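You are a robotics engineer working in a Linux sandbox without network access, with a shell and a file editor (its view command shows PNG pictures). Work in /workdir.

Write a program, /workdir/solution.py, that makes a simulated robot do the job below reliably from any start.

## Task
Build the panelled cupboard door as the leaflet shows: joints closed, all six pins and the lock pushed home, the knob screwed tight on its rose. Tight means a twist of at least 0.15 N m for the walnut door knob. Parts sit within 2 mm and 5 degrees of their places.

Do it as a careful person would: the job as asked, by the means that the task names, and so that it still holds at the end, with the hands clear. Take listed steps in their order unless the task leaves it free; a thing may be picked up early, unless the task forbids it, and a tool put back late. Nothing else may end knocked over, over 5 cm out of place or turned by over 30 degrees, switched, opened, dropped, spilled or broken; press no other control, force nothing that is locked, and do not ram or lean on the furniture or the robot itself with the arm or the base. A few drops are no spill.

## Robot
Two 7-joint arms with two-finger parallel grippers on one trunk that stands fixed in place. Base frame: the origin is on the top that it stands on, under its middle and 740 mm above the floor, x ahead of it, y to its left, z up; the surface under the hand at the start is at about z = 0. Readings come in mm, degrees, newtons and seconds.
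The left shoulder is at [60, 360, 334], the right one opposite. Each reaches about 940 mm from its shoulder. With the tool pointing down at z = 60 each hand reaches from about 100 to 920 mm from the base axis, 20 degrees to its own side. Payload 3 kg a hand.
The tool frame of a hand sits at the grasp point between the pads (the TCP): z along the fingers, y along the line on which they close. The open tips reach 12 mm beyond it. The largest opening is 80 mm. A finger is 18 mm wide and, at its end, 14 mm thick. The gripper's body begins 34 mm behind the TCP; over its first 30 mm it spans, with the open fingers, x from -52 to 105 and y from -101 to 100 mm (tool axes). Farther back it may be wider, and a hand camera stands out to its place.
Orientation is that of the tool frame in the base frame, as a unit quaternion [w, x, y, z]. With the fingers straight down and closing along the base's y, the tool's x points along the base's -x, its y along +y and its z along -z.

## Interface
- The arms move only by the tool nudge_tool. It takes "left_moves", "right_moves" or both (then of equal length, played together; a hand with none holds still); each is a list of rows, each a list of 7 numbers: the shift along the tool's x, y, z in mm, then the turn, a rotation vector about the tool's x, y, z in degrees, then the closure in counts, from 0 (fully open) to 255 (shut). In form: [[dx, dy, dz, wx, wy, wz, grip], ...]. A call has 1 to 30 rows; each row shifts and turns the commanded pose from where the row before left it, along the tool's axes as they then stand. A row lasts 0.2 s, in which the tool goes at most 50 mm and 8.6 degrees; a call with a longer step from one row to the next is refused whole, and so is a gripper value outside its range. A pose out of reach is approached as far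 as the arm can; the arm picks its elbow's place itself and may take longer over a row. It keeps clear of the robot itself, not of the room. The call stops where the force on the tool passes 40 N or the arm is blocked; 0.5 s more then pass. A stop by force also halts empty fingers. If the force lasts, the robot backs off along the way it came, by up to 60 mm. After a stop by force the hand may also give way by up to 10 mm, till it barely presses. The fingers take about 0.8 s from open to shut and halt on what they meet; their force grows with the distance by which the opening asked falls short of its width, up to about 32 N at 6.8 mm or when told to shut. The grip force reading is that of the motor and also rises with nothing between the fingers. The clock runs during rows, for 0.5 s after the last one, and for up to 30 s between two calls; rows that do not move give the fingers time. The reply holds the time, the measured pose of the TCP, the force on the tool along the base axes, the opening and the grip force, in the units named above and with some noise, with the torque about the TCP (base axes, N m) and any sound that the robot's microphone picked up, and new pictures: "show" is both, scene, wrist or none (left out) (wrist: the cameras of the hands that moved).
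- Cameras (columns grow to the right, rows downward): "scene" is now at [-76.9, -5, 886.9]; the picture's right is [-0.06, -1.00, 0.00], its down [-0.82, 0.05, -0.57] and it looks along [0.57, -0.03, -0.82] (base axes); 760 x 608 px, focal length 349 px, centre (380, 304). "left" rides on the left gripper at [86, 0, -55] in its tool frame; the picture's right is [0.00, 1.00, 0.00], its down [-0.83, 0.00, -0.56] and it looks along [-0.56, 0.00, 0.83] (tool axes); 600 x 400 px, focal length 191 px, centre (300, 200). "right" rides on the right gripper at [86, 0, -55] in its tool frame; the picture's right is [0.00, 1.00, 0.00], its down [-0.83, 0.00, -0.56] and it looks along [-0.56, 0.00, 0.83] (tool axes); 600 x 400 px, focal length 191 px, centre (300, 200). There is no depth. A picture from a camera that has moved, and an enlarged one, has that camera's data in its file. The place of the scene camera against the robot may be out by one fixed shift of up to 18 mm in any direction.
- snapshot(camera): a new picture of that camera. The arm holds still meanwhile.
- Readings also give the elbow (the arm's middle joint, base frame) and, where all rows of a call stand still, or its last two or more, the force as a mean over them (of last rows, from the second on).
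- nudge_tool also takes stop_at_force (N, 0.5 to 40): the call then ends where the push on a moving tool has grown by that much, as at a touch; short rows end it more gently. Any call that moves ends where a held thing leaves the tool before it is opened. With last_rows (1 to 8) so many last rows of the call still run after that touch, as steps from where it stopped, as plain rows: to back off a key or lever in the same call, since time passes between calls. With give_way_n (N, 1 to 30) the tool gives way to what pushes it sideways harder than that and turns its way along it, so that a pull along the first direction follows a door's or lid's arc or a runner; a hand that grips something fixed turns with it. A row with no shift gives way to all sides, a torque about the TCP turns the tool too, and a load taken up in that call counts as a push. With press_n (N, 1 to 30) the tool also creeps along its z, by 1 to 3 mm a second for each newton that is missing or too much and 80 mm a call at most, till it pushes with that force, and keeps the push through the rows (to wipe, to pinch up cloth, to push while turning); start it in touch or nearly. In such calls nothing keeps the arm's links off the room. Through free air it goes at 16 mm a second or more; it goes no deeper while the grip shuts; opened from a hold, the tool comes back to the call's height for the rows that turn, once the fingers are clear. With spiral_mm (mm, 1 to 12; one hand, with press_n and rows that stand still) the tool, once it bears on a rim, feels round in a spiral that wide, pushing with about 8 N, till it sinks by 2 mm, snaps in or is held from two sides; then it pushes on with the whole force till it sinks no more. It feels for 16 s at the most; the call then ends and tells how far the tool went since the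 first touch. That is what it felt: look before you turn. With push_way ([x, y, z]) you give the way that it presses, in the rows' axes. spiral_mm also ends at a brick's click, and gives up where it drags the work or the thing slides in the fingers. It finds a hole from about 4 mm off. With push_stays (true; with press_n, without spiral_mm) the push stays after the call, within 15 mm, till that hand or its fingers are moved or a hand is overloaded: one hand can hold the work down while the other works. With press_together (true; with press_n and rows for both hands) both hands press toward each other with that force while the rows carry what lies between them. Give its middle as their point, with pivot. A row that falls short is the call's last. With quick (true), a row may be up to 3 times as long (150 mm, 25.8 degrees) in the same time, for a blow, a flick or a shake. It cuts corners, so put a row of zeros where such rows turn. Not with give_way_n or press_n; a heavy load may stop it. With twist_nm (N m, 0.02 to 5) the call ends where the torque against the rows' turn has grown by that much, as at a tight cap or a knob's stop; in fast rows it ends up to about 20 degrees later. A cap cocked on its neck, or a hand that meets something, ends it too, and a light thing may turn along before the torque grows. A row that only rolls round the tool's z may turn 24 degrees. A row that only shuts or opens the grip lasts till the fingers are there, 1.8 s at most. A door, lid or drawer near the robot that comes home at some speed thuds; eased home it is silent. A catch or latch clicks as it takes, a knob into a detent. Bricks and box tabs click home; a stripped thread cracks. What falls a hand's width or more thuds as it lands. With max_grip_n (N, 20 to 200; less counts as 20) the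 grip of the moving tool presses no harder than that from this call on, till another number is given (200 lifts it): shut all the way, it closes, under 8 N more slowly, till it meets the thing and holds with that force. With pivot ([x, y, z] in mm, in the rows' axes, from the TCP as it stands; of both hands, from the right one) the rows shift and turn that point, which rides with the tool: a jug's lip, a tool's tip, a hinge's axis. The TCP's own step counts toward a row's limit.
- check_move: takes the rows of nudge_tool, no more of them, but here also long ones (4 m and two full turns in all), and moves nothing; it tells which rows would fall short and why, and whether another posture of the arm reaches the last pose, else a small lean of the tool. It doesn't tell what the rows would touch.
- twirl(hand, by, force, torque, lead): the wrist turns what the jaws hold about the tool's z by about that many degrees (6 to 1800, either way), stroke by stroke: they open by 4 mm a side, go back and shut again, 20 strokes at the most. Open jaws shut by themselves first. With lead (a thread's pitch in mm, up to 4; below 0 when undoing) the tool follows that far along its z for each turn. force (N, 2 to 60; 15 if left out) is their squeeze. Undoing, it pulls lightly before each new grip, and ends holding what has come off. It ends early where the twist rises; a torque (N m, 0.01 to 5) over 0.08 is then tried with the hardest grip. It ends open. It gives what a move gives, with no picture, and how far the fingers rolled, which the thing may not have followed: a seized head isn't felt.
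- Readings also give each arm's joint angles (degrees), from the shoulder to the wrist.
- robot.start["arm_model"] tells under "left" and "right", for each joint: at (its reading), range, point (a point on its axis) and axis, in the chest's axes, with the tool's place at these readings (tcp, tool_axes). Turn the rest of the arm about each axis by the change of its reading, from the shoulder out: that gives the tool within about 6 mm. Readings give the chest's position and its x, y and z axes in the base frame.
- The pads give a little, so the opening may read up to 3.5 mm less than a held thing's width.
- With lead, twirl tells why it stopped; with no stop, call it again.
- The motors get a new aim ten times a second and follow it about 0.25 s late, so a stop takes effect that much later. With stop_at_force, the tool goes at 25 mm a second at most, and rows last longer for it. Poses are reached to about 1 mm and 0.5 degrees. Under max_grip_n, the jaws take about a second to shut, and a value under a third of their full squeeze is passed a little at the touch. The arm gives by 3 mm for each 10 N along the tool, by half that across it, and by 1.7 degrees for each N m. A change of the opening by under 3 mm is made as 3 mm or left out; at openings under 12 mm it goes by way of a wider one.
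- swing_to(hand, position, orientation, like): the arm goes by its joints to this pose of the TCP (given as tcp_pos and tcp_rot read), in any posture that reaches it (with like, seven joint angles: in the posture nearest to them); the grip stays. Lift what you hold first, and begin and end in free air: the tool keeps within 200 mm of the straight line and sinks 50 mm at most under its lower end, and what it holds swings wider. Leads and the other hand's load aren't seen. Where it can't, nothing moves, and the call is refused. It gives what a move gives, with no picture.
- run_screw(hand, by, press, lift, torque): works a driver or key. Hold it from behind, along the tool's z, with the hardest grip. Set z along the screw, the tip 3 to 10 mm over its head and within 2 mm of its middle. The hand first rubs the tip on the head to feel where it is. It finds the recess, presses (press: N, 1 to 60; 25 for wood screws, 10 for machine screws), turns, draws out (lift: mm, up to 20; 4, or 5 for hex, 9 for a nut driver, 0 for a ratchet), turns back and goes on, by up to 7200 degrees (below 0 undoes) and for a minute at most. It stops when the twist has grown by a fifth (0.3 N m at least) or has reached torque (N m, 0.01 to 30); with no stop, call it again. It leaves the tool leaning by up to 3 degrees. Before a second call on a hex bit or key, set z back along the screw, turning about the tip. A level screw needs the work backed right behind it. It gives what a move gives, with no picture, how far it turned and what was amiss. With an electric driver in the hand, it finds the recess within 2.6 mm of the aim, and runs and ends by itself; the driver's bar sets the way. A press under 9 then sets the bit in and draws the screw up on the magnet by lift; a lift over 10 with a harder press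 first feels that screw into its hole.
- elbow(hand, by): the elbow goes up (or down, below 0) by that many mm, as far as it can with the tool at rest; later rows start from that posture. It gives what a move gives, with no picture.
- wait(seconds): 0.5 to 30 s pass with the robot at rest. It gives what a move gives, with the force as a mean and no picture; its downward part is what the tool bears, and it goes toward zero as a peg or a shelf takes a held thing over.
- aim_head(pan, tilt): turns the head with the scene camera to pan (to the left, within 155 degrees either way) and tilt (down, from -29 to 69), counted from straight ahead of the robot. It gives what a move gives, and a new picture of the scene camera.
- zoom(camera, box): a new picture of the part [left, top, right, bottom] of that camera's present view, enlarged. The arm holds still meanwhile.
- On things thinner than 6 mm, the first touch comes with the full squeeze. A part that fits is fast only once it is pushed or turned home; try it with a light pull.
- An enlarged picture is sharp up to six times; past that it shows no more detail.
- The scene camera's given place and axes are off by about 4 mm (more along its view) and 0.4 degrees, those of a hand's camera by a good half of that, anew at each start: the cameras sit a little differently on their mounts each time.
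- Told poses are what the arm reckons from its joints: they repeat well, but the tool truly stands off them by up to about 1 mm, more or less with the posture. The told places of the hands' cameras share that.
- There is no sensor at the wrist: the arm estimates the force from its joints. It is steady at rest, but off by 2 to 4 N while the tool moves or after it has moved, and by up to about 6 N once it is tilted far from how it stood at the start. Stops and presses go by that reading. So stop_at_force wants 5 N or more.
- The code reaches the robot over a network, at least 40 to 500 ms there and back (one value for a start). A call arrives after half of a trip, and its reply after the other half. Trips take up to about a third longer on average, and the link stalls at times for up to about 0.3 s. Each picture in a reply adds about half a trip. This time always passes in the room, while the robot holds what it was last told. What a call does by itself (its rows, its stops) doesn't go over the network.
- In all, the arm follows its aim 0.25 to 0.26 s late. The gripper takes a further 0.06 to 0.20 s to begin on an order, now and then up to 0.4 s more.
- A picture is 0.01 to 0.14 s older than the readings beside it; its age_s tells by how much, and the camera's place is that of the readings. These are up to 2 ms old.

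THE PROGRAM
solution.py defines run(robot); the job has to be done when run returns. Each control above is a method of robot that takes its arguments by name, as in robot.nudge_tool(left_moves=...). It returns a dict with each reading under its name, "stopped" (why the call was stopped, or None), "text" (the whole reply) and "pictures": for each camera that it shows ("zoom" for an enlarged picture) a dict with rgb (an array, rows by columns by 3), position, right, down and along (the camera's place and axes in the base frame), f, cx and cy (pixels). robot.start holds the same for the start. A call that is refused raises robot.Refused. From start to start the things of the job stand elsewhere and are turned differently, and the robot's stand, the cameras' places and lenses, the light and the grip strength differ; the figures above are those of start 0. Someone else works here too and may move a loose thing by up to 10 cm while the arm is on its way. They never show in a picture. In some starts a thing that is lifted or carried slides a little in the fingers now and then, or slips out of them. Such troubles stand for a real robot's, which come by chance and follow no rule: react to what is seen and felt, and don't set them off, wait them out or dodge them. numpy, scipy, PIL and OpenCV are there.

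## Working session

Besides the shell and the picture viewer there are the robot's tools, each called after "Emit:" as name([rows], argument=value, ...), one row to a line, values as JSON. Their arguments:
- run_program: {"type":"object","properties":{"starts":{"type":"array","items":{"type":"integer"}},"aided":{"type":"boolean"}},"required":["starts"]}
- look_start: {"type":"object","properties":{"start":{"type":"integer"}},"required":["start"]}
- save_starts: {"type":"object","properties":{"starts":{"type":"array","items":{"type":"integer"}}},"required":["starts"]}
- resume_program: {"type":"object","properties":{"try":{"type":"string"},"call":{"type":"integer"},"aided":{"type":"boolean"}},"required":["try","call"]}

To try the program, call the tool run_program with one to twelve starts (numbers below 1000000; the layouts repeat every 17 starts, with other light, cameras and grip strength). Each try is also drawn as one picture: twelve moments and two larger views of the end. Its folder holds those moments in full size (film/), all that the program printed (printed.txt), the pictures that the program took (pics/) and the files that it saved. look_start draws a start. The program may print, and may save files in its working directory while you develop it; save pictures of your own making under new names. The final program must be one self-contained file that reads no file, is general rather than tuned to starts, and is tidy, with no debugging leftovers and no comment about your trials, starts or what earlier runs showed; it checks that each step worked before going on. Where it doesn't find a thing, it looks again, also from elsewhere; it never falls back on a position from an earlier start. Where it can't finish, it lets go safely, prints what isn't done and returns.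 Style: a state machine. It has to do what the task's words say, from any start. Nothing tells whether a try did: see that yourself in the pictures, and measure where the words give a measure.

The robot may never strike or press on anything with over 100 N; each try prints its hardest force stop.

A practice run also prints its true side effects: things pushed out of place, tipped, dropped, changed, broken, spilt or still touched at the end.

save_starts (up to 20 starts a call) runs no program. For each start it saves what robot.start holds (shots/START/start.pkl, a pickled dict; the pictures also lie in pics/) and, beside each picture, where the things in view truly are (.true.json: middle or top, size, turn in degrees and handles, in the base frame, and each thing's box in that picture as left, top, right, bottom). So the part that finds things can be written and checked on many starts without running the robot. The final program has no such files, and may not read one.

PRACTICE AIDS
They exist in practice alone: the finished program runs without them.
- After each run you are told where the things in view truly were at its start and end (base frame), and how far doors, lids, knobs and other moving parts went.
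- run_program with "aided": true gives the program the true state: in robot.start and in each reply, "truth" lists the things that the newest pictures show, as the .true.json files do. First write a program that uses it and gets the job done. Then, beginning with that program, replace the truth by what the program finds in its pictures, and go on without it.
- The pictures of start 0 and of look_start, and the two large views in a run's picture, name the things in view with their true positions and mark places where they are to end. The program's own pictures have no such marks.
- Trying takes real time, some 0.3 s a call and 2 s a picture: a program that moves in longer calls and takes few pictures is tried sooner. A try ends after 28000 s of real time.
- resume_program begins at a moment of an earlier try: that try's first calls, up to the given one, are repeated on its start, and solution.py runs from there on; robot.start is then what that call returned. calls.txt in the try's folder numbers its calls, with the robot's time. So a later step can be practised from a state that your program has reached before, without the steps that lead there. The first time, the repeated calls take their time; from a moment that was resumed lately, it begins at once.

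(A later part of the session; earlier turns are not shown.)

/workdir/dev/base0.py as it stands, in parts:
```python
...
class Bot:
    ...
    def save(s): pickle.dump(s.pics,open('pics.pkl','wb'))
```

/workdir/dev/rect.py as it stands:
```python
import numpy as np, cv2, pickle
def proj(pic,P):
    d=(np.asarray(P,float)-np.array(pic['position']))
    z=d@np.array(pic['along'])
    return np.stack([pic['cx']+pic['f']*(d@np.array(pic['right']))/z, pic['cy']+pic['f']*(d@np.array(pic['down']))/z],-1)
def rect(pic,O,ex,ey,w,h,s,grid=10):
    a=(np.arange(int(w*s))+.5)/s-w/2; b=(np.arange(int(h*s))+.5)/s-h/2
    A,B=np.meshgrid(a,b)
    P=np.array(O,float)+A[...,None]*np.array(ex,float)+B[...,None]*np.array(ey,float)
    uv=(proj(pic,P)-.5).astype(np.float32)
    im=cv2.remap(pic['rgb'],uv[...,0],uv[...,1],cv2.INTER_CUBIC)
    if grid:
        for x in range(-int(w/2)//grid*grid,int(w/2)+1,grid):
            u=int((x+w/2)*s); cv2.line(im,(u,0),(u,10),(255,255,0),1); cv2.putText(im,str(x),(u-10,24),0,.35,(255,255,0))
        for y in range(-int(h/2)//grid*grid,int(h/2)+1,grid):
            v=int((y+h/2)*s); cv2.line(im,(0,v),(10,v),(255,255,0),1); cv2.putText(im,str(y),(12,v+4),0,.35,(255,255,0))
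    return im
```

```bash
cd /workdir; d=$(ls -d runs/* | tail -1); grep -v '^go  .*[0-9] $' $d/printed.txt | sed 's/the commanded pose now lies.*//; s/the force on the tool changed by as much as was asked/TOUCH/' | cut -c1-320; python3 - <<EOF
import sys; sys.path.insert(0,'dev')
from rect import *
from PIL import Image
P=pickle.load(open('$d/pics.pkl','rb'))
a=rect(P[0]['pic'],[600,-120,250],[1,0,0],[0,0,-1],280,280,3,20)
b=rect(P[2]['pic'],[600,-120,250],[1,0,0],[0,0,-1],280,280,3,20)
print(P[0]['pic']['position'])
Image.fromarray(np.hstack([a,b])).save('tmp/a.png')
EOF
```

```text
grip         r [599.8, -119.8, 150.2] cmd [ 600. -120.  150.] F [0.7, 0.5, -1.2] T [-0.11, 0.16, 0.01] w 20.5 0.1 
grip         r [599.9, -119.9, 149.6] cmd [ 600. -120.  150.] F [0.5, 0.6, -0.8] T [-0.19, 0.12, -0.14] w 20.5 0.0 
tilt 0       r [609.7, -80.3, 21.3] cmd [610.  -80.   21.3] F [0.0, -0.4, 1.6] T [0.04, 0.0, -0.01] w 20.5 0.0 stopped in row 24 (right hand): TOUCH; 
     [13.2, 41.5, 13.4, 109.5, -17.4, 31.0, -51.7]
tilt -20     r [610.2, -78.9, 23.5] cmd [610.  -80.   23.5] F [0.8, 0.7, 1.0] T [-0.03, 0.23, -0.01] w 20.5 0.1 stopped in row 24 (right hand): TOUCH; 
     [24.9, 44.4, 6.3, 99.8, -28.8, 50.1, -38.7]
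tilt -35     r [610.1, -79.0, 24.0] cmd [610. -80.  24.] F [0.9, 0.9, 1.1] T [-0.01, 0.22, -0.05] w 20.5 0.2 stopped in row 24 (right hand): TOUCH; 
     [31.8, 49.8, 3.2, 90.1, -34.1, 66.2, -34.3]
tilt -45     r [610.2, -78.9, 24.0] cmd [610. -80.  24.] F [0.9, 1.5, 1.5] T [0.13, 0.18, 0.02] w 20.5 0.1 stopped in row 23 (right hand): TOUCH; 
     [35.8, 54.8, 1.3, 82.6, -36.5, 76.8, -33.5]
tilt -55     r [610.0, -78.5, 25.4] cmd [610.  -80.   25.4] F [1.0, -0.9, 1.6] T [0.24, 0.06, -0.15] w 20.5 0.0 stopped in row 23 (right hand): TOUCH; 
     [39.7, 60.7, -0.8, 74.0, -38.7, 87.5, -33.8]
tilt -65     r [609.8, -78.2, 37.0] cmd [610. -80.  37.] F [2.0, 0.5, 0.2] T [0.01, 0.27, -0.18] w 20.5 0.1 stopped in row 17 (right hand): TOUCH; 
     [43.3, 66.7, -3.3, 65.1, -41.0, 98.4, -35.9]
tilt -75     r [609.9, -78.5, 47.5] cmd [610.  -80.   47.5] F [2.4, -0.2, 0.1] T [-0.01, 0.25, -0.13] w 20.5 0.1 stopped in row 12 (right hand): TOUCH; 
     [46.5, 74.0, -6.4, 54.9, -43.7, 108.7, -39.3]
tilt 15      r [610.2, 102.5, 23.1] cmd [610.  100.   23.1] F [1.0, 0.1, 1.9] T [-0.04, 0.14, 0.0] w 20.5 0.0 stopped in row 28 (right hand): TOUCH; 
     [20.9, 54.2, 20.2, 90.7, -7.5, 28.8, -51.9]
tilt 25      r [609.8, 102.2, 23.6] cmd [610.  100.   23.6] F [-0.6, 0.2, 2.4] T [-0.15, -0.06, -0.04] w 20.5 0.0 stopped in row 26 (right hand): TOUCH; 
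     [13.0, 55.9, 28.0, 94.8, -2.8, 20.8, -60.3]
tilt 35      r [609.5, 102.0, 24.1] cmd [610.  100.   24.1] F [-1.4, 0.6, 1.2] T [-0.16, -0.13, -0.17] w 20.5 0.1 stopped in row 27 (right hand): TOUCH; 
     [3.4, 60.8, 37.9, 97.6, 0.2, 14.3, -70.0]
tilt 45      r [609.8, 102.6, 41.3] cmd [610.  100.   41.3] F [-0.5, -0.1, 1.2] T [-0.03, 0.07, -0.06] w 20.5 0.1 stopped in row 19 (right hand): TOUCH; 
     [-6.5, 66.4, 48.3, 100.5, 1.0, 10.6, -78.2]
tilt 55      r [610.0, 102.4, 58.5] cmd [610.  100.   58.5] F [-1.5, 1.6, 3.3] T [-0.29, 0.07, -0.08] w 20.5 0.0 stopped in row 14 (right hand): TOUCH; 
     [-15.3, 74.5, 57.6, 102.6, -0.1, 8.5, -85.5]
[560.3 290.4 152.6]
```

View /workdir/tmp/a.png

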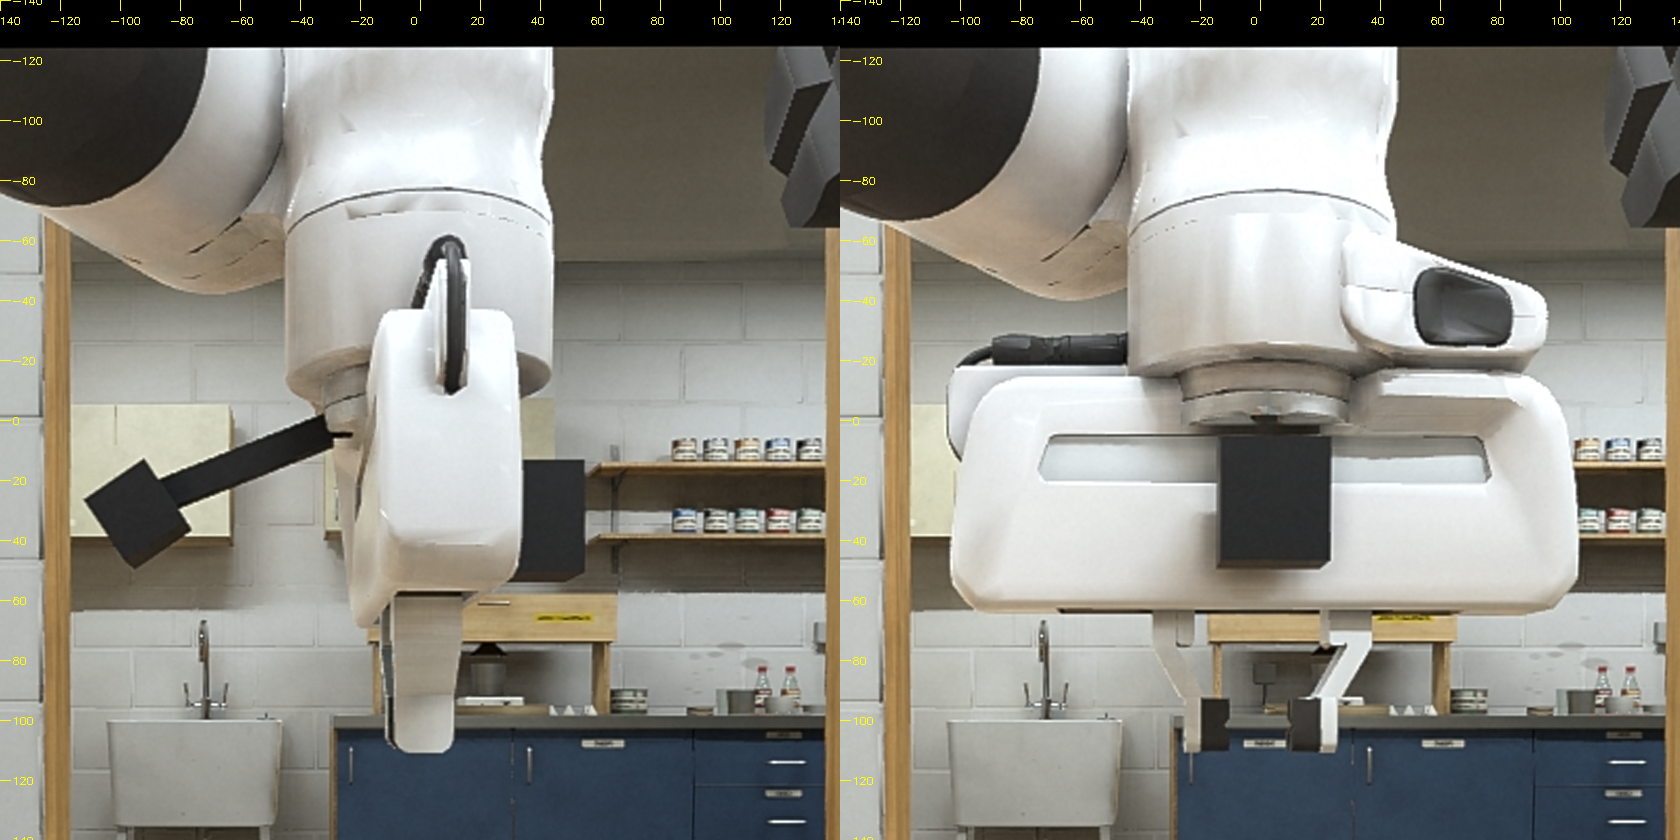

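```bash
cd /workdir && ls -la . dev tmp runs shots/0 shots/0/pics && cat dev/base1.py && cat dev/rect.py && cat dev/sheet.py
```

```text
.:
total 40
drwxr-xr-x  8 agent agent 4096 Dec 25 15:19 .
drwxr-xr-x 22 root  root  4096 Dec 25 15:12 ..
drwxr-xr-x  2 agent agent 4096 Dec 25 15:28 dev
drwxr-xr-x  2 agent agent 4096 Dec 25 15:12 pics
drwxr-xr-x 10 agent agent 4096 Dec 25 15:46 runs
drwxr-xr-x 19 agent agent 4096 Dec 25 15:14 shots
-rw-r--r--  1 agent agent 4163 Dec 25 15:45 solution.py
drwxr-xr-x  3 agent agent 4096 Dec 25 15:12 start0
drwxr-xr-x  2 agent agent 4096 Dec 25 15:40 tmp

dev:
total 24
drwxr-xr-x 2 agent agent 4096 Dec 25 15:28 .
drwxr-xr-x 8 agent agent 4096 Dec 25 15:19 ..
-rw-r--r-- 1 agent agent 2132 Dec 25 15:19 base0.py
-rw-r--r-- 1 agent agent 3224 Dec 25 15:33 base1.py
-rw-r--r-- 1 agent agent  977 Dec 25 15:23 rect.py
-rw-r--r-- 1 agent agent  452 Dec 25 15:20 sheet.py

runs:
total 40
drwxr-xr-x 10 agent agent 4096 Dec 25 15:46 .
drwxr-xr-x  8 agent agent 4096 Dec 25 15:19 ..
drwxr-xr-x  4 agent agent 4096 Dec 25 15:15 002_start0
drwxr-xr-x  4 agent agent 4096 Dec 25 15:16 003_start0
drwxr-xr-x  4 agent agent 4096 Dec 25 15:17 004_start0
drwxr-xr-x  4 agent agent 4096 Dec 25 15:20 005_start13
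drwxr-xr-x  4 agent agent 4096 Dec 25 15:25 006_start13
drwxr-xr-x  4 agent agent 4096 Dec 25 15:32 007_start0
drwxr-xr-x  4 agent agent 4096 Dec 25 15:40 008_start0
drwxr-xr-x  4 agent agent 4096 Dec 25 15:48 009_start0

shots/0:
total 2780
drwxr-xr-x  3 agent agent    4096 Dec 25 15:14 .
drwxr-xr-x 19 agent agent    4096 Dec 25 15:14 ..
drwxr-xr-x  2 agent agent    4096 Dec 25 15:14 pics
-rw-r--r--  1 agent agent 2830953 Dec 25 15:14 start.pkl

shots/0/pics:
total 1384
drwxr-xr-x 2 agent agent   4096 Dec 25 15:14 .
drwxr-xr-x 3 agent agent   4096 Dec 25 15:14 ..
-rw-r--r-- 1 agent agent    194 Jan  1  1970 000_left.json
-rw-r--r-- 1 agent agent 323703 Jan  1  1970 000_left.png
-rw-r--r-- 1 agent agent   2649 Jan  1  1970 000_left.true.json
-rw-r--r-- 1 agent agent    193 Jan  1  1970 000_right.json
-rw-r--r-- 1 agent agent 303475 Jan  1  1970 000_right.png
-rw-r--r-- 1 agent agent   2730 Jan  1  1970 000_right.true.json
-rw-r--r-- 1 agent agent    195 Jan  1  1970 000_scene.json
-rw-r--r-- 1 agent agent 748113 Jan  1  1970 000_scene.png
-rw-r--r-- 1 agent agent   2570 Jan  1  1970 000_scene.true.json

tmp:
total 13788
drwxr-xr-x 2 agent agent    4096 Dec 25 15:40 .
drwxr-xr-x 8 agent agent    4096 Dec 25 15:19 ..
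-rw-r--r-- 1 agent agent 1163959 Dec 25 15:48 a.png
-rw-r--r-- 1 agent agent 3050401 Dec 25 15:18 all.png
-rw-r--r-- 1 agent agent 2319627 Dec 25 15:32 b.png
-rw-r--r-- 1 agent agent 1949859 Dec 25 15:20 c.png
-rw-r--r-- 1 agent agent 2343697 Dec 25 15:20 d.png
-rw-r--r-- 1 agent agent  776722 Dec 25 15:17 leaf0.png
-rw-r--r-- 1 agent agent 2458200 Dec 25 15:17 leaf1.png
-rw-r--r-- 1 agent agent   27405 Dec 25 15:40 log.txt
import numpy as np, pickle
from scipy.spatial.transform import Rotation as Rot
DOWN=np.diag([-1.,1,-1])
def quat(R):
    q=Rot.from_matrix(R).as_quat(); return [float(q[3]),float(q[0]),float(q[1]),float(q[2])]
def rmat(q): return Rot.from_quat([q[1],q[2],q[3],q[0]]).as_matrix()
def Rz(a): return Rot.from_euler('z',a,degrees=True).as_matrix()
def Ry(a): return Rot.from_euler('y',a,degrees=True).as_matrix()
def ori(yaw,tilt=0): return Rz(yaw)@Ry(-tilt)@DOWN
def cnt(w): return int(np.clip(round(255*(1-w/80)),0,255))
PICS=[]
class Arm:
    def __init__(s,robot,h):
        s.robot=robot; s.h=h; s.r=robot.start; s.g=0; s.sync(); s.truth=robot.start.get('truth')
    def meas(s): return np.array(s.r[s.h+'_tcp_pos']),rmat(s.r[s.h+'_tcp_rot'])
    def sync(s): s.p,s.R=s.meas()
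    def yaw(s): return np.degrees(np.arctan2(-s.R[0,1],s.R[1,1]))
    def log(s,tag):
        r=s.r;h=s.h
        extra=[l for l in r['text'].split('\n') if not l.startswith(('stops so','left_','right_','clock','chest','head','left joints','right joints'))]
        print(f"{tag:12s}",h[0],r[h+'_tcp_pos'],'cmd',np.round(s.p,1),'F',r[h+'_ft_force'],'T',r[h+'_ft_torque'],'w',r[h+'_gripper_width'],r[h+'_gripper_force'],' | '.join(extra)[:330])
    def call(s,rows,**k):
        s.r=s.robot.nudge_tool(**{s.h+'_moves':rows},**k)
    def go(s,p,yaw=None,tilt=0,step=45,tag='go',**k):
        p=np.array(p,float); y0=s.yaw()
        R=s.R if yaw is None else ori(yaw,tilt)
        rv=Rot.from_matrix(s.R.T@R).as_rotvec(degrees=True)
        n=int(max(1,np.ceil(np.linalg.norm(p-s.p)/step),np.ceil(np.linalg.norm(rv)/8)))
        rows=[]
        for i in range(n):
            Ri=s.R@Rot.from_rotvec(rv*i/n,degrees=True).as_matrix()
            rows.append([float(v) for v in Ri.T@(p-s.p)/n]+[float(v) for v in rv/n]+[s.g])
        p0=s.p
        for i in range(0,n,30):
            s.call(rows[i:i+30],**k)
            if s.r['stopped']: break
        s.p,s.R=p,R
        if s.r['stopped'] and 'row\'s line' not in s.r['stopped']: s.sync()
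        elif s.r['stopped']:
            d=(p-p0)/np.linalg.norm(p-p0); s.p=p0+d*((s.meas()[0]-p0)@d)
        s.log(tag); return s.r['stopped']
    def by(s,d,**k): return s.go(s.p+np.array(d,float),**k)
    def grip(s,w,**k):
        s.g=cnt(w); s.call([[0,0,0,0,0,0,s.g]],**k); s.log('grip')
    def still(s,n,tag='still',**k):
        s.call([[0,0,0,0,0,0,s.g]]*n,**k); s.log(tag)
    def swing(s,p,yaw,like=None):
        k={'like':like} if like else {}
        s.r=s.robot.swing_to(hand=s.h,position=[float(v) for v in p],orientation=quat(ori(yaw)),**k); s.p=np.array(p,float); s.R=ori(yaw); s.log('swing')
    def zoom(s,P,size,name):
        p,R=s.meas()
        c=p+R@[86,0,-55]; A=R@np.array([[0,1,0],[-.827,0,-.563],[-.563,0,.827]]).T
        d=A.T@(np.array(P)-c); u=300+190.6*d[0]/d[2]; v=200+190.6*d[1]/d[2]
        w=np.clip(190.6*size/d[2],100,600); hh=w*2/3
        l=np.clip(u-w/2,0,600-w); t=np.clip(v-hh/2,0,400-hh)
        r=s.robot.zoom(camera=s.h,box=[int(l),int(t),int(l+w),int(t+hh)])
        PICS.append(dict(name=name,hand=s.h,pic=r['pictures']['zoom'],pose=s.meas(),w=s.r[s.h+'_gripper_width'],truth=r.get('truth')))
        pickle.dump(PICS,open('pics.pkl','wb'))
        return r
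import numpy as np, cv2, pickle
def proj(pic,P):
    d=(np.asarray(P,float)-np.array(pic['position']))
    z=d@np.array(pic['along'])
    return np.stack([pic['cx']+pic['f']*(d@np.array(pic['right']))/z, pic['cy']+pic['f']*(d@np.array(pic['down']))/z],-1)
def rect(pic,O,ex,ey,w,h,s,grid=10):
    a=(np.arange(int(w*s))+.5)/s-w/2; b=(np.arange(int(h*s))+.5)/s-h/2
    A,B=np.meshgrid(a,b)
    P=np.array(O,float)+A[...,None]*np.array(ex,float)+B[...,None]*np.array(ey,float)
    uv=(proj(pic,P)-.5).astype(np.float32)
    im=cv2.remap(pic['rgb'],uv[...,0],uv[...,1],cv2.INTER_CUBIC)
    if grid:
        for x in range(-int(w/2)//grid*grid,int(w/2)+1,grid):
            u=int((x+w/2)*s); cv2.line(im,(u,0),(u,10),(255,255,0),1); cv2.putText(im,str(x),(u-10,24),0,.35,(255,255,0))
        for y in range(-int(h/2)//grid*grid,int(h/2)+1,grid):
            v=int((y+h/2)*s); cv2.line(im,(0,v),(10,v),(255,255,0),1); cv2.putText(im,str(y),(12,v+4),0,.35,(255,255,0))
    return im
import sys,pickle
from PIL import Image,ImageDraw
P=pickle.load(open(sys.argv[1],'rb'))
idx=[int(i) for i in sys.argv[3:]] or range(len(P))
cols=3 if len(idx)>4 else 2
W=Image.new('RGB',(600*cols,400*((len(idx)+cols-1)//cols)))
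for k,i in enumerate(idx):
    im=Image.fromarray(P[i]['pic']['rgb']); ImageDraw.Draw(im).text((5,5),f"{i} {P[i]['name']}",fill=(255,255,0))
    W.paste(im.resize((600,400)),((k%cols)*600,(k//cols)*400))
W.save(sys.argv[2])
```

View /workdir/start0/pics/000_scene.png

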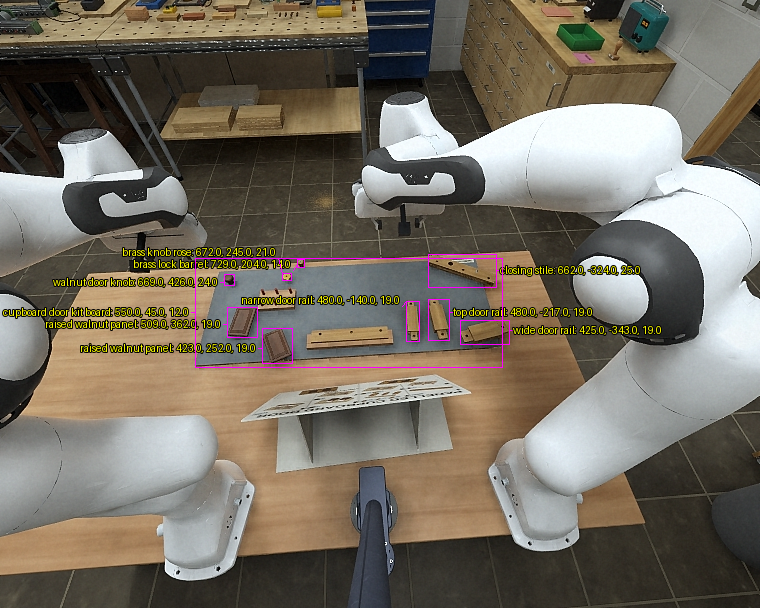

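```bash
cd /workdir && python3 -c "
import pickle
for r in ['005_start13','007_start0','008_start0']:
    P=pickle.load(open(f'runs/{r}/pics.pkl','rb'))
    print(r)
    for i,p in enumerate(P):
        print(i,p['name'],p['hand'],[round(float(x)) for x in p['pose'][0]],round(p['pic']['f']),p['pic']['rgb'].shape)
"
cat shots/0/pics/000_scene.true.json; python3 dev/sheet.py runs/005_start13/pics.pkl tmp/a.png 0 1 2 3 4 5 6 7 8 9 10 11
```

```text
005_start13
0 top rail above right [480, -131, 144] 382 (400, 600, 3)
1 narrow above right [480, -54, 144] 385 (400, 600, 3)
2 top side right [480, -251, 106] 592 (400, 600, 3)
3 narrow side right [480, -251, 106] 820 (400, 600, 3)
4 wide above right [497, -272, 144] 384 (400, 600, 3)
5 closing above right [741, -102, 173] 354 (400, 600, 3)
6 closing above right [741, -102, 173] 762 (400, 600, 3)
7 closing above right [741, -102, 173] 762 (400, 600, 3)
8 closing side right [596, -104, 67] 330 (400, 600, 3)
9 closing side right [596, -104, 67] 712 (400, 600, 3)
10 closing side right [596, -104, 67] 710 (400, 600, 3)
11 hang above right [353, 45, 173] 353 (400, 600, 3)
12 hang above right [353, 45, 173] 762 (400, 600, 3)
13 hang above right [353, 45, 173] 757 (400, 600, 3)
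14 hang side right [516, 45, 63] 356 (400, 600, 3)
15 hang side right [516, 45, 63] 767 (400, 600, 3)
16 hang side right [516, 45, 63] 762 (400, 600, 3)
17 hang side right [516, 45, 63] 767 (400, 600, 3)
18 rail ends right [586, -182, 60] 547 (400, 600, 3)
19 panel above left [458, 160, 124] 499 (400, 600, 3)
20 panel side left [458, 384, 69] 596 (400, 600, 3)
21 lock side left [564, 464, 65] 1099 (400, 600, 3)
22 lock above left [666, 463, 117] 1059 (400, 600, 3)
23 knob side left [701, 190, 64] 1105 (400, 600, 3)
24 rose side left [673, 266, 57] 1099 (400, 600, 3)
25 rose above left [671, 159, 116] 1059 (400, 600, 3)
26 knob above left [671, 159, 116] 1138 (400, 600, 3)
27 rack above left [669, 267, 140] 497 (400, 600, 3)
28 rack side left [536, 268, 95] 600 (400, 600, 3)
007_start0
0 narrow held right [480, -140, 68] 230 (400, 600, 3)
1 narrow before right [533, 40, 24] 191 (400, 600, 3)
2 narrow in right [499, 40, 26] 269 (400, 600, 3)
3 top held right [479, -216, 70] 234 (400, 600, 3)
4 top before right [532, -43, 24] 526 (400, 600, 3)
5 top in right [498, -44, 25] 451 (400, 600, 3)
6 wide held right [424, -343, 70] 231 (400, 600, 3)
7 wide before right [274, -169, 76] 1143 (400, 600, 3)
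8 wide in right [274, -169, 76] 1143 (400, 600, 3)
9 panel held left [437, 258, 75] 230 (400, 600, 3)
10 panel before left [611, 0, 25] 212 (400, 600, 3)
11 panel in left [559, 0, 94] 345 (400, 600, 3)
12 panel held left [524, 360, 75] 232 (400, 600, 3)
13 panel before left [610, 80, 25] 215 (400, 600, 3)
14 panel in left [558, 80, 95] 346 (400, 600, 3)
15 stile held right [316, -199, 64] 206 (400, 600, 3)
16 stile before right [289, 121, 69] 191 (400, 600, 3)
17 stile pre push right [314, 109, 24] 446 (400, 600, 3)
18 closed right [292, 99, 199] 681 (400, 600, 3)
008_start0
0 stile held right [672, -309, 69] 191 (400, 600, 3)
1 stile before right [593, 62, 31] 191 (400, 600, 3)
2 stile pre push right [619, 45, 26] 191 (400, 600, 3)
3 closed right [586, 46, 200] 374 (400, 600, 3)
4 pin held left [561, 224, 85] 794 (400, 600, 3)
5 pin above left [444, -44, 65] 860 (400, 600, 3)
6 pin in left [444, -44, 75] 937 (400, 600, 3)
7 pin held left [561, 267, 86] 800 (400, 600, 3)
8 pin above left [444, 40, 66] 866 (400, 600, 3)
9 pin in left [444, 40, 60] 838 (400, 600, 3)
10 pin above left [446, 129, 59] 828 (400, 600, 3)
11 pin in left [443, 130, 66] 893 (400, 600, 3)
12 pin above left [557, -42, 66] 866 (400, 600, 3)
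13 pin in left [553, -37, 74] 941 (400, 600, 3)
14 pin in left [557, 43, 51] 778 (400, 600, 3)
15 pin in left [556, 131, 59] 838 (400, 600, 3)
16 rose held left [672, 245, 78] 752 (400, 600, 3)
17 rose above left [566, -2, 55] 783 (400, 600, 3)
18 rose on left [566, -3, 79] 977 (400, 600, 3)
19 lock held left [729, 204, 87] 770 (400, 600, 3)
20 lock above left [567, 85, 60] 838 (400, 600, 3)
21 lock in left [567, 85, 76] 953 (400, 600, 3)
22 knob held left [669, 426, 93] 762 (400, 600, 3)
23 knob above left [567, -2, 71] 838 (400, 600, 3)
24 knob turned left [567, -3, 55] 738 (400, 600, 3)
25 knob turned left [567, -3, 55] 738 (400, 600, 3)
26 knob turned left [567, -3, 55] 738 (400, 600, 3)
27 knob turned left [567, -3, 55] 740 (400, 600, 3)
28 done left [568, -3, 135] 296 (400, 600, 3)
{"time_s": 0.0, "things": [{"name": "top door rail", "centre": [480.0, -217.0, 19.0], "size": [40.0, 138.0, 20.0], "yaw": -87.0, "tilt": 0, "foot_top_z": [9.0, 29.0], "box": [428, 299, 449, 340]}, {"name": "narrow door rail", "centre": [480.0, -140.0, 19.0], "size": [32.0, 138.0, 20.0], "yaw": 88.0, "tilt": 0, "foot_top_z": [9.0, 29.0], "box": [406, 301, 419, 341]}, {"name": "wide door rail", "centre": [425.0, -343.0, 19.0], "size": [50.0, 138.0, 20.0], "yaw": -169.0, "tilt": 0, "foot_top_z": [9.0, 29.0], "box": [460, 320, 509, 344]}, {"name": "raised walnut panel", "centre": [423.0, 252.0, 19.0], "size": [59.0, 97.0, 20.0], "yaw": -67.0, "tilt": 0, "foot_top_z": [9.0, 29.0], "box": [262, 328, 292, 363]}, {"name": "raised walnut panel", "centre": [509.0, 362.0, 19.0], "size": [59.0, 97.0, 20.0], "yaw": 82.0, "tilt": 0, "foot_top_z": [9.0, 29.0], "box": [227, 307, 257, 337]}, {"name": "closing stile", "centre": [662.0, -324.0, 25.0], "size": [218.0, 38.0, 32.0], "yaw": 62.0, "tilt": 0, "foot_top_z":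 [9.0, 41.0], "box": [428, 254, 496, 287]}, {"name": "red joint pin", "centre": [562.0, 225.0, 29.0], "size": [8.0, 8.0, 34.0], "yaw": 90.0, "tilt": 0, "foot_top_z": [12.0, 46.0]}, {"name": "red joint pin", "centre": [562.0, 267.0, 29.0], "size": [8.0, 8.0, 34.0], "yaw": 90.0, "tilt": 0, "foot_top_z": [12.0, 46.0]}, {"name": "red joint pin", "centre": [562.0, 309.0, 29.0], "size": [8.0, 8.0, 34.0], "yaw": 90.0, "tilt": 0, "foot_top_z": [12.0, 46.0]}, {"name": "red joint pin", "centre": [604.0, 225.0, 29.0], "size": [8.0, 8.0, 34.0], "yaw": 90.0, "tilt": 0, "foot_top_z": [12.0, 46.0]}, {"name": "red joint pin", "centre": [604.0, 267.0, 29.0], "size": [8.0, 8.0, 34.0], "yaw": 90.0, "tilt": 0, "foot_top_z": [12.0, 46.0]}, {"name": "red joint pin", "centre": [604.0, 309.0, 29.0], "size": [8.0, 8.0, 34.0], "yaw": 90.0, "tilt": 0, "foot_top_z": [12.0, 46.0]}, {"name": "brass lock barrel", "centre": [729.0, 204.0, 14.0], "size": [21.0, 21.0, 27.0], "yaw": -127.0, "tilt": 0, "foot_top_z": [0.0, 27.0], "box": [297, 259, 304, 267]}, {"name": "brass knob rose", "centre": [672.0, 245.0, 21.0], "size": [28.0, 28.0, 4.0], "yaw": 90.0, "tilt": 0, "foot_top_z": [19.0, 23.0], "box": [282, 273, 291, 280]}, {"name": "walnut door knob", "centre": [669.0, 426.0, 24.0], "size": [28.0, 28.0, 30.0], "yaw": 119.0, "tilt": 0, "foot_top_z": [9.0, 39.0], "box": [224, 274, 234, 285]}, {"name": "cupboard door kit board", "centre": [550.0, 45.0, 12.0], "size": [860.0, 340.0, 24.0], "yaw": 90.0, "tilt": 0, "foot_top_z": [0.0, 24.0], "box": [195, 258, 502, 367]}]}
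```

View /workdir/tmp/a.png

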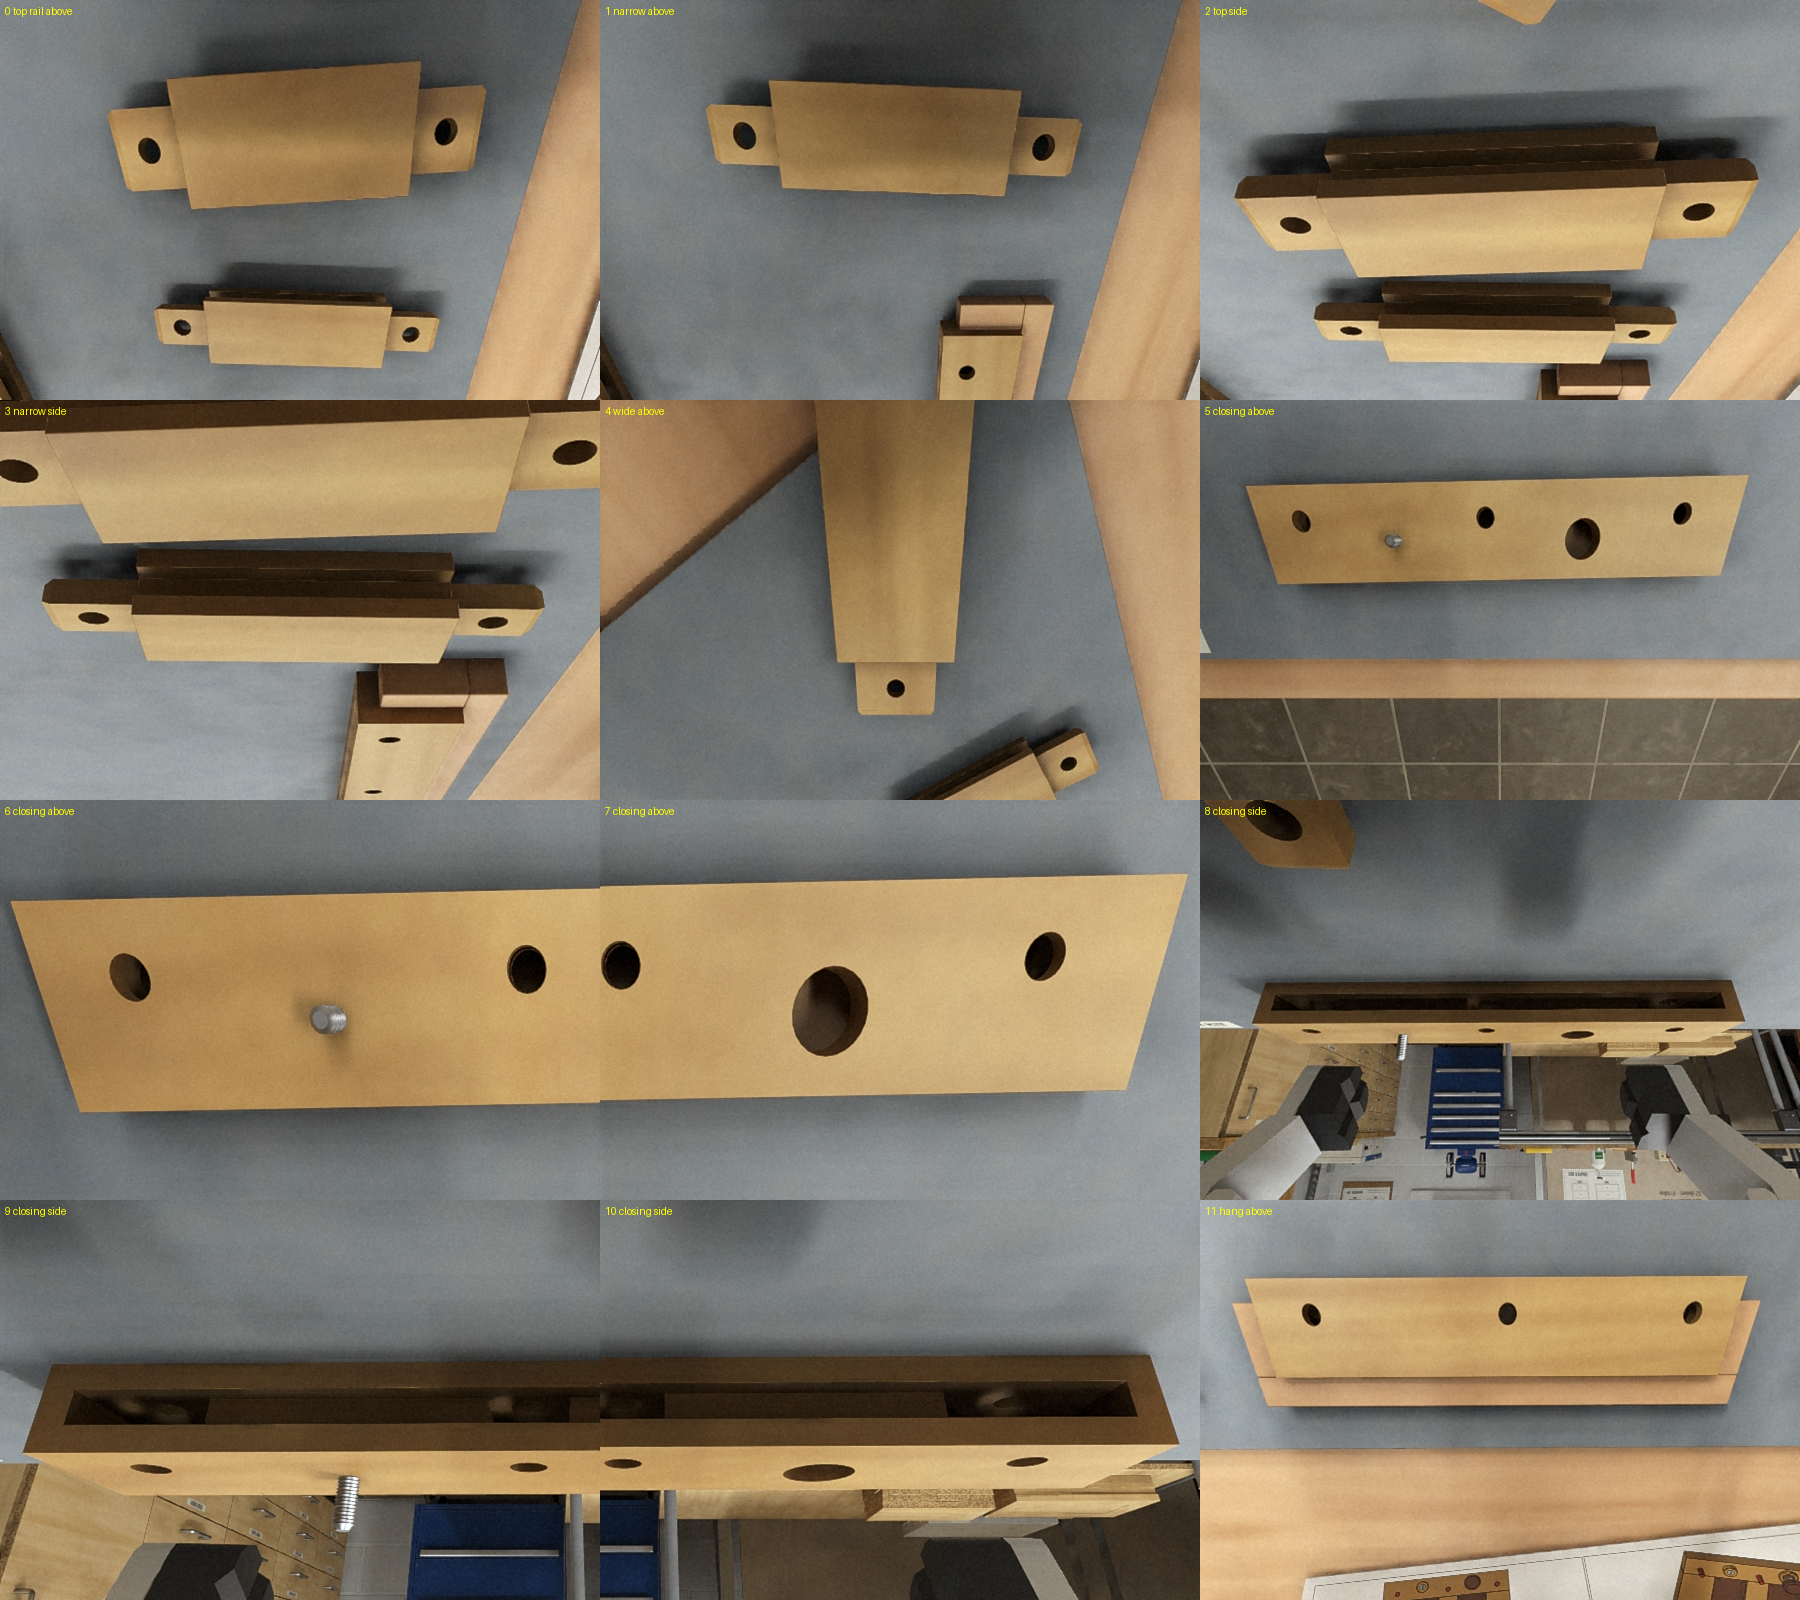

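```bash
cd /workdir && python3 dev/sheet.py runs/005_start13/pics.pkl tmp/a.png 17 18 19 20 21 22 23 24 25 26 27 28; python3 dev/sheet.py runs/008_start0/pics.pkl tmp/b.png 0 1 4 5 6 16 17 19 20 22 23 28
```

```text
(no output)
```

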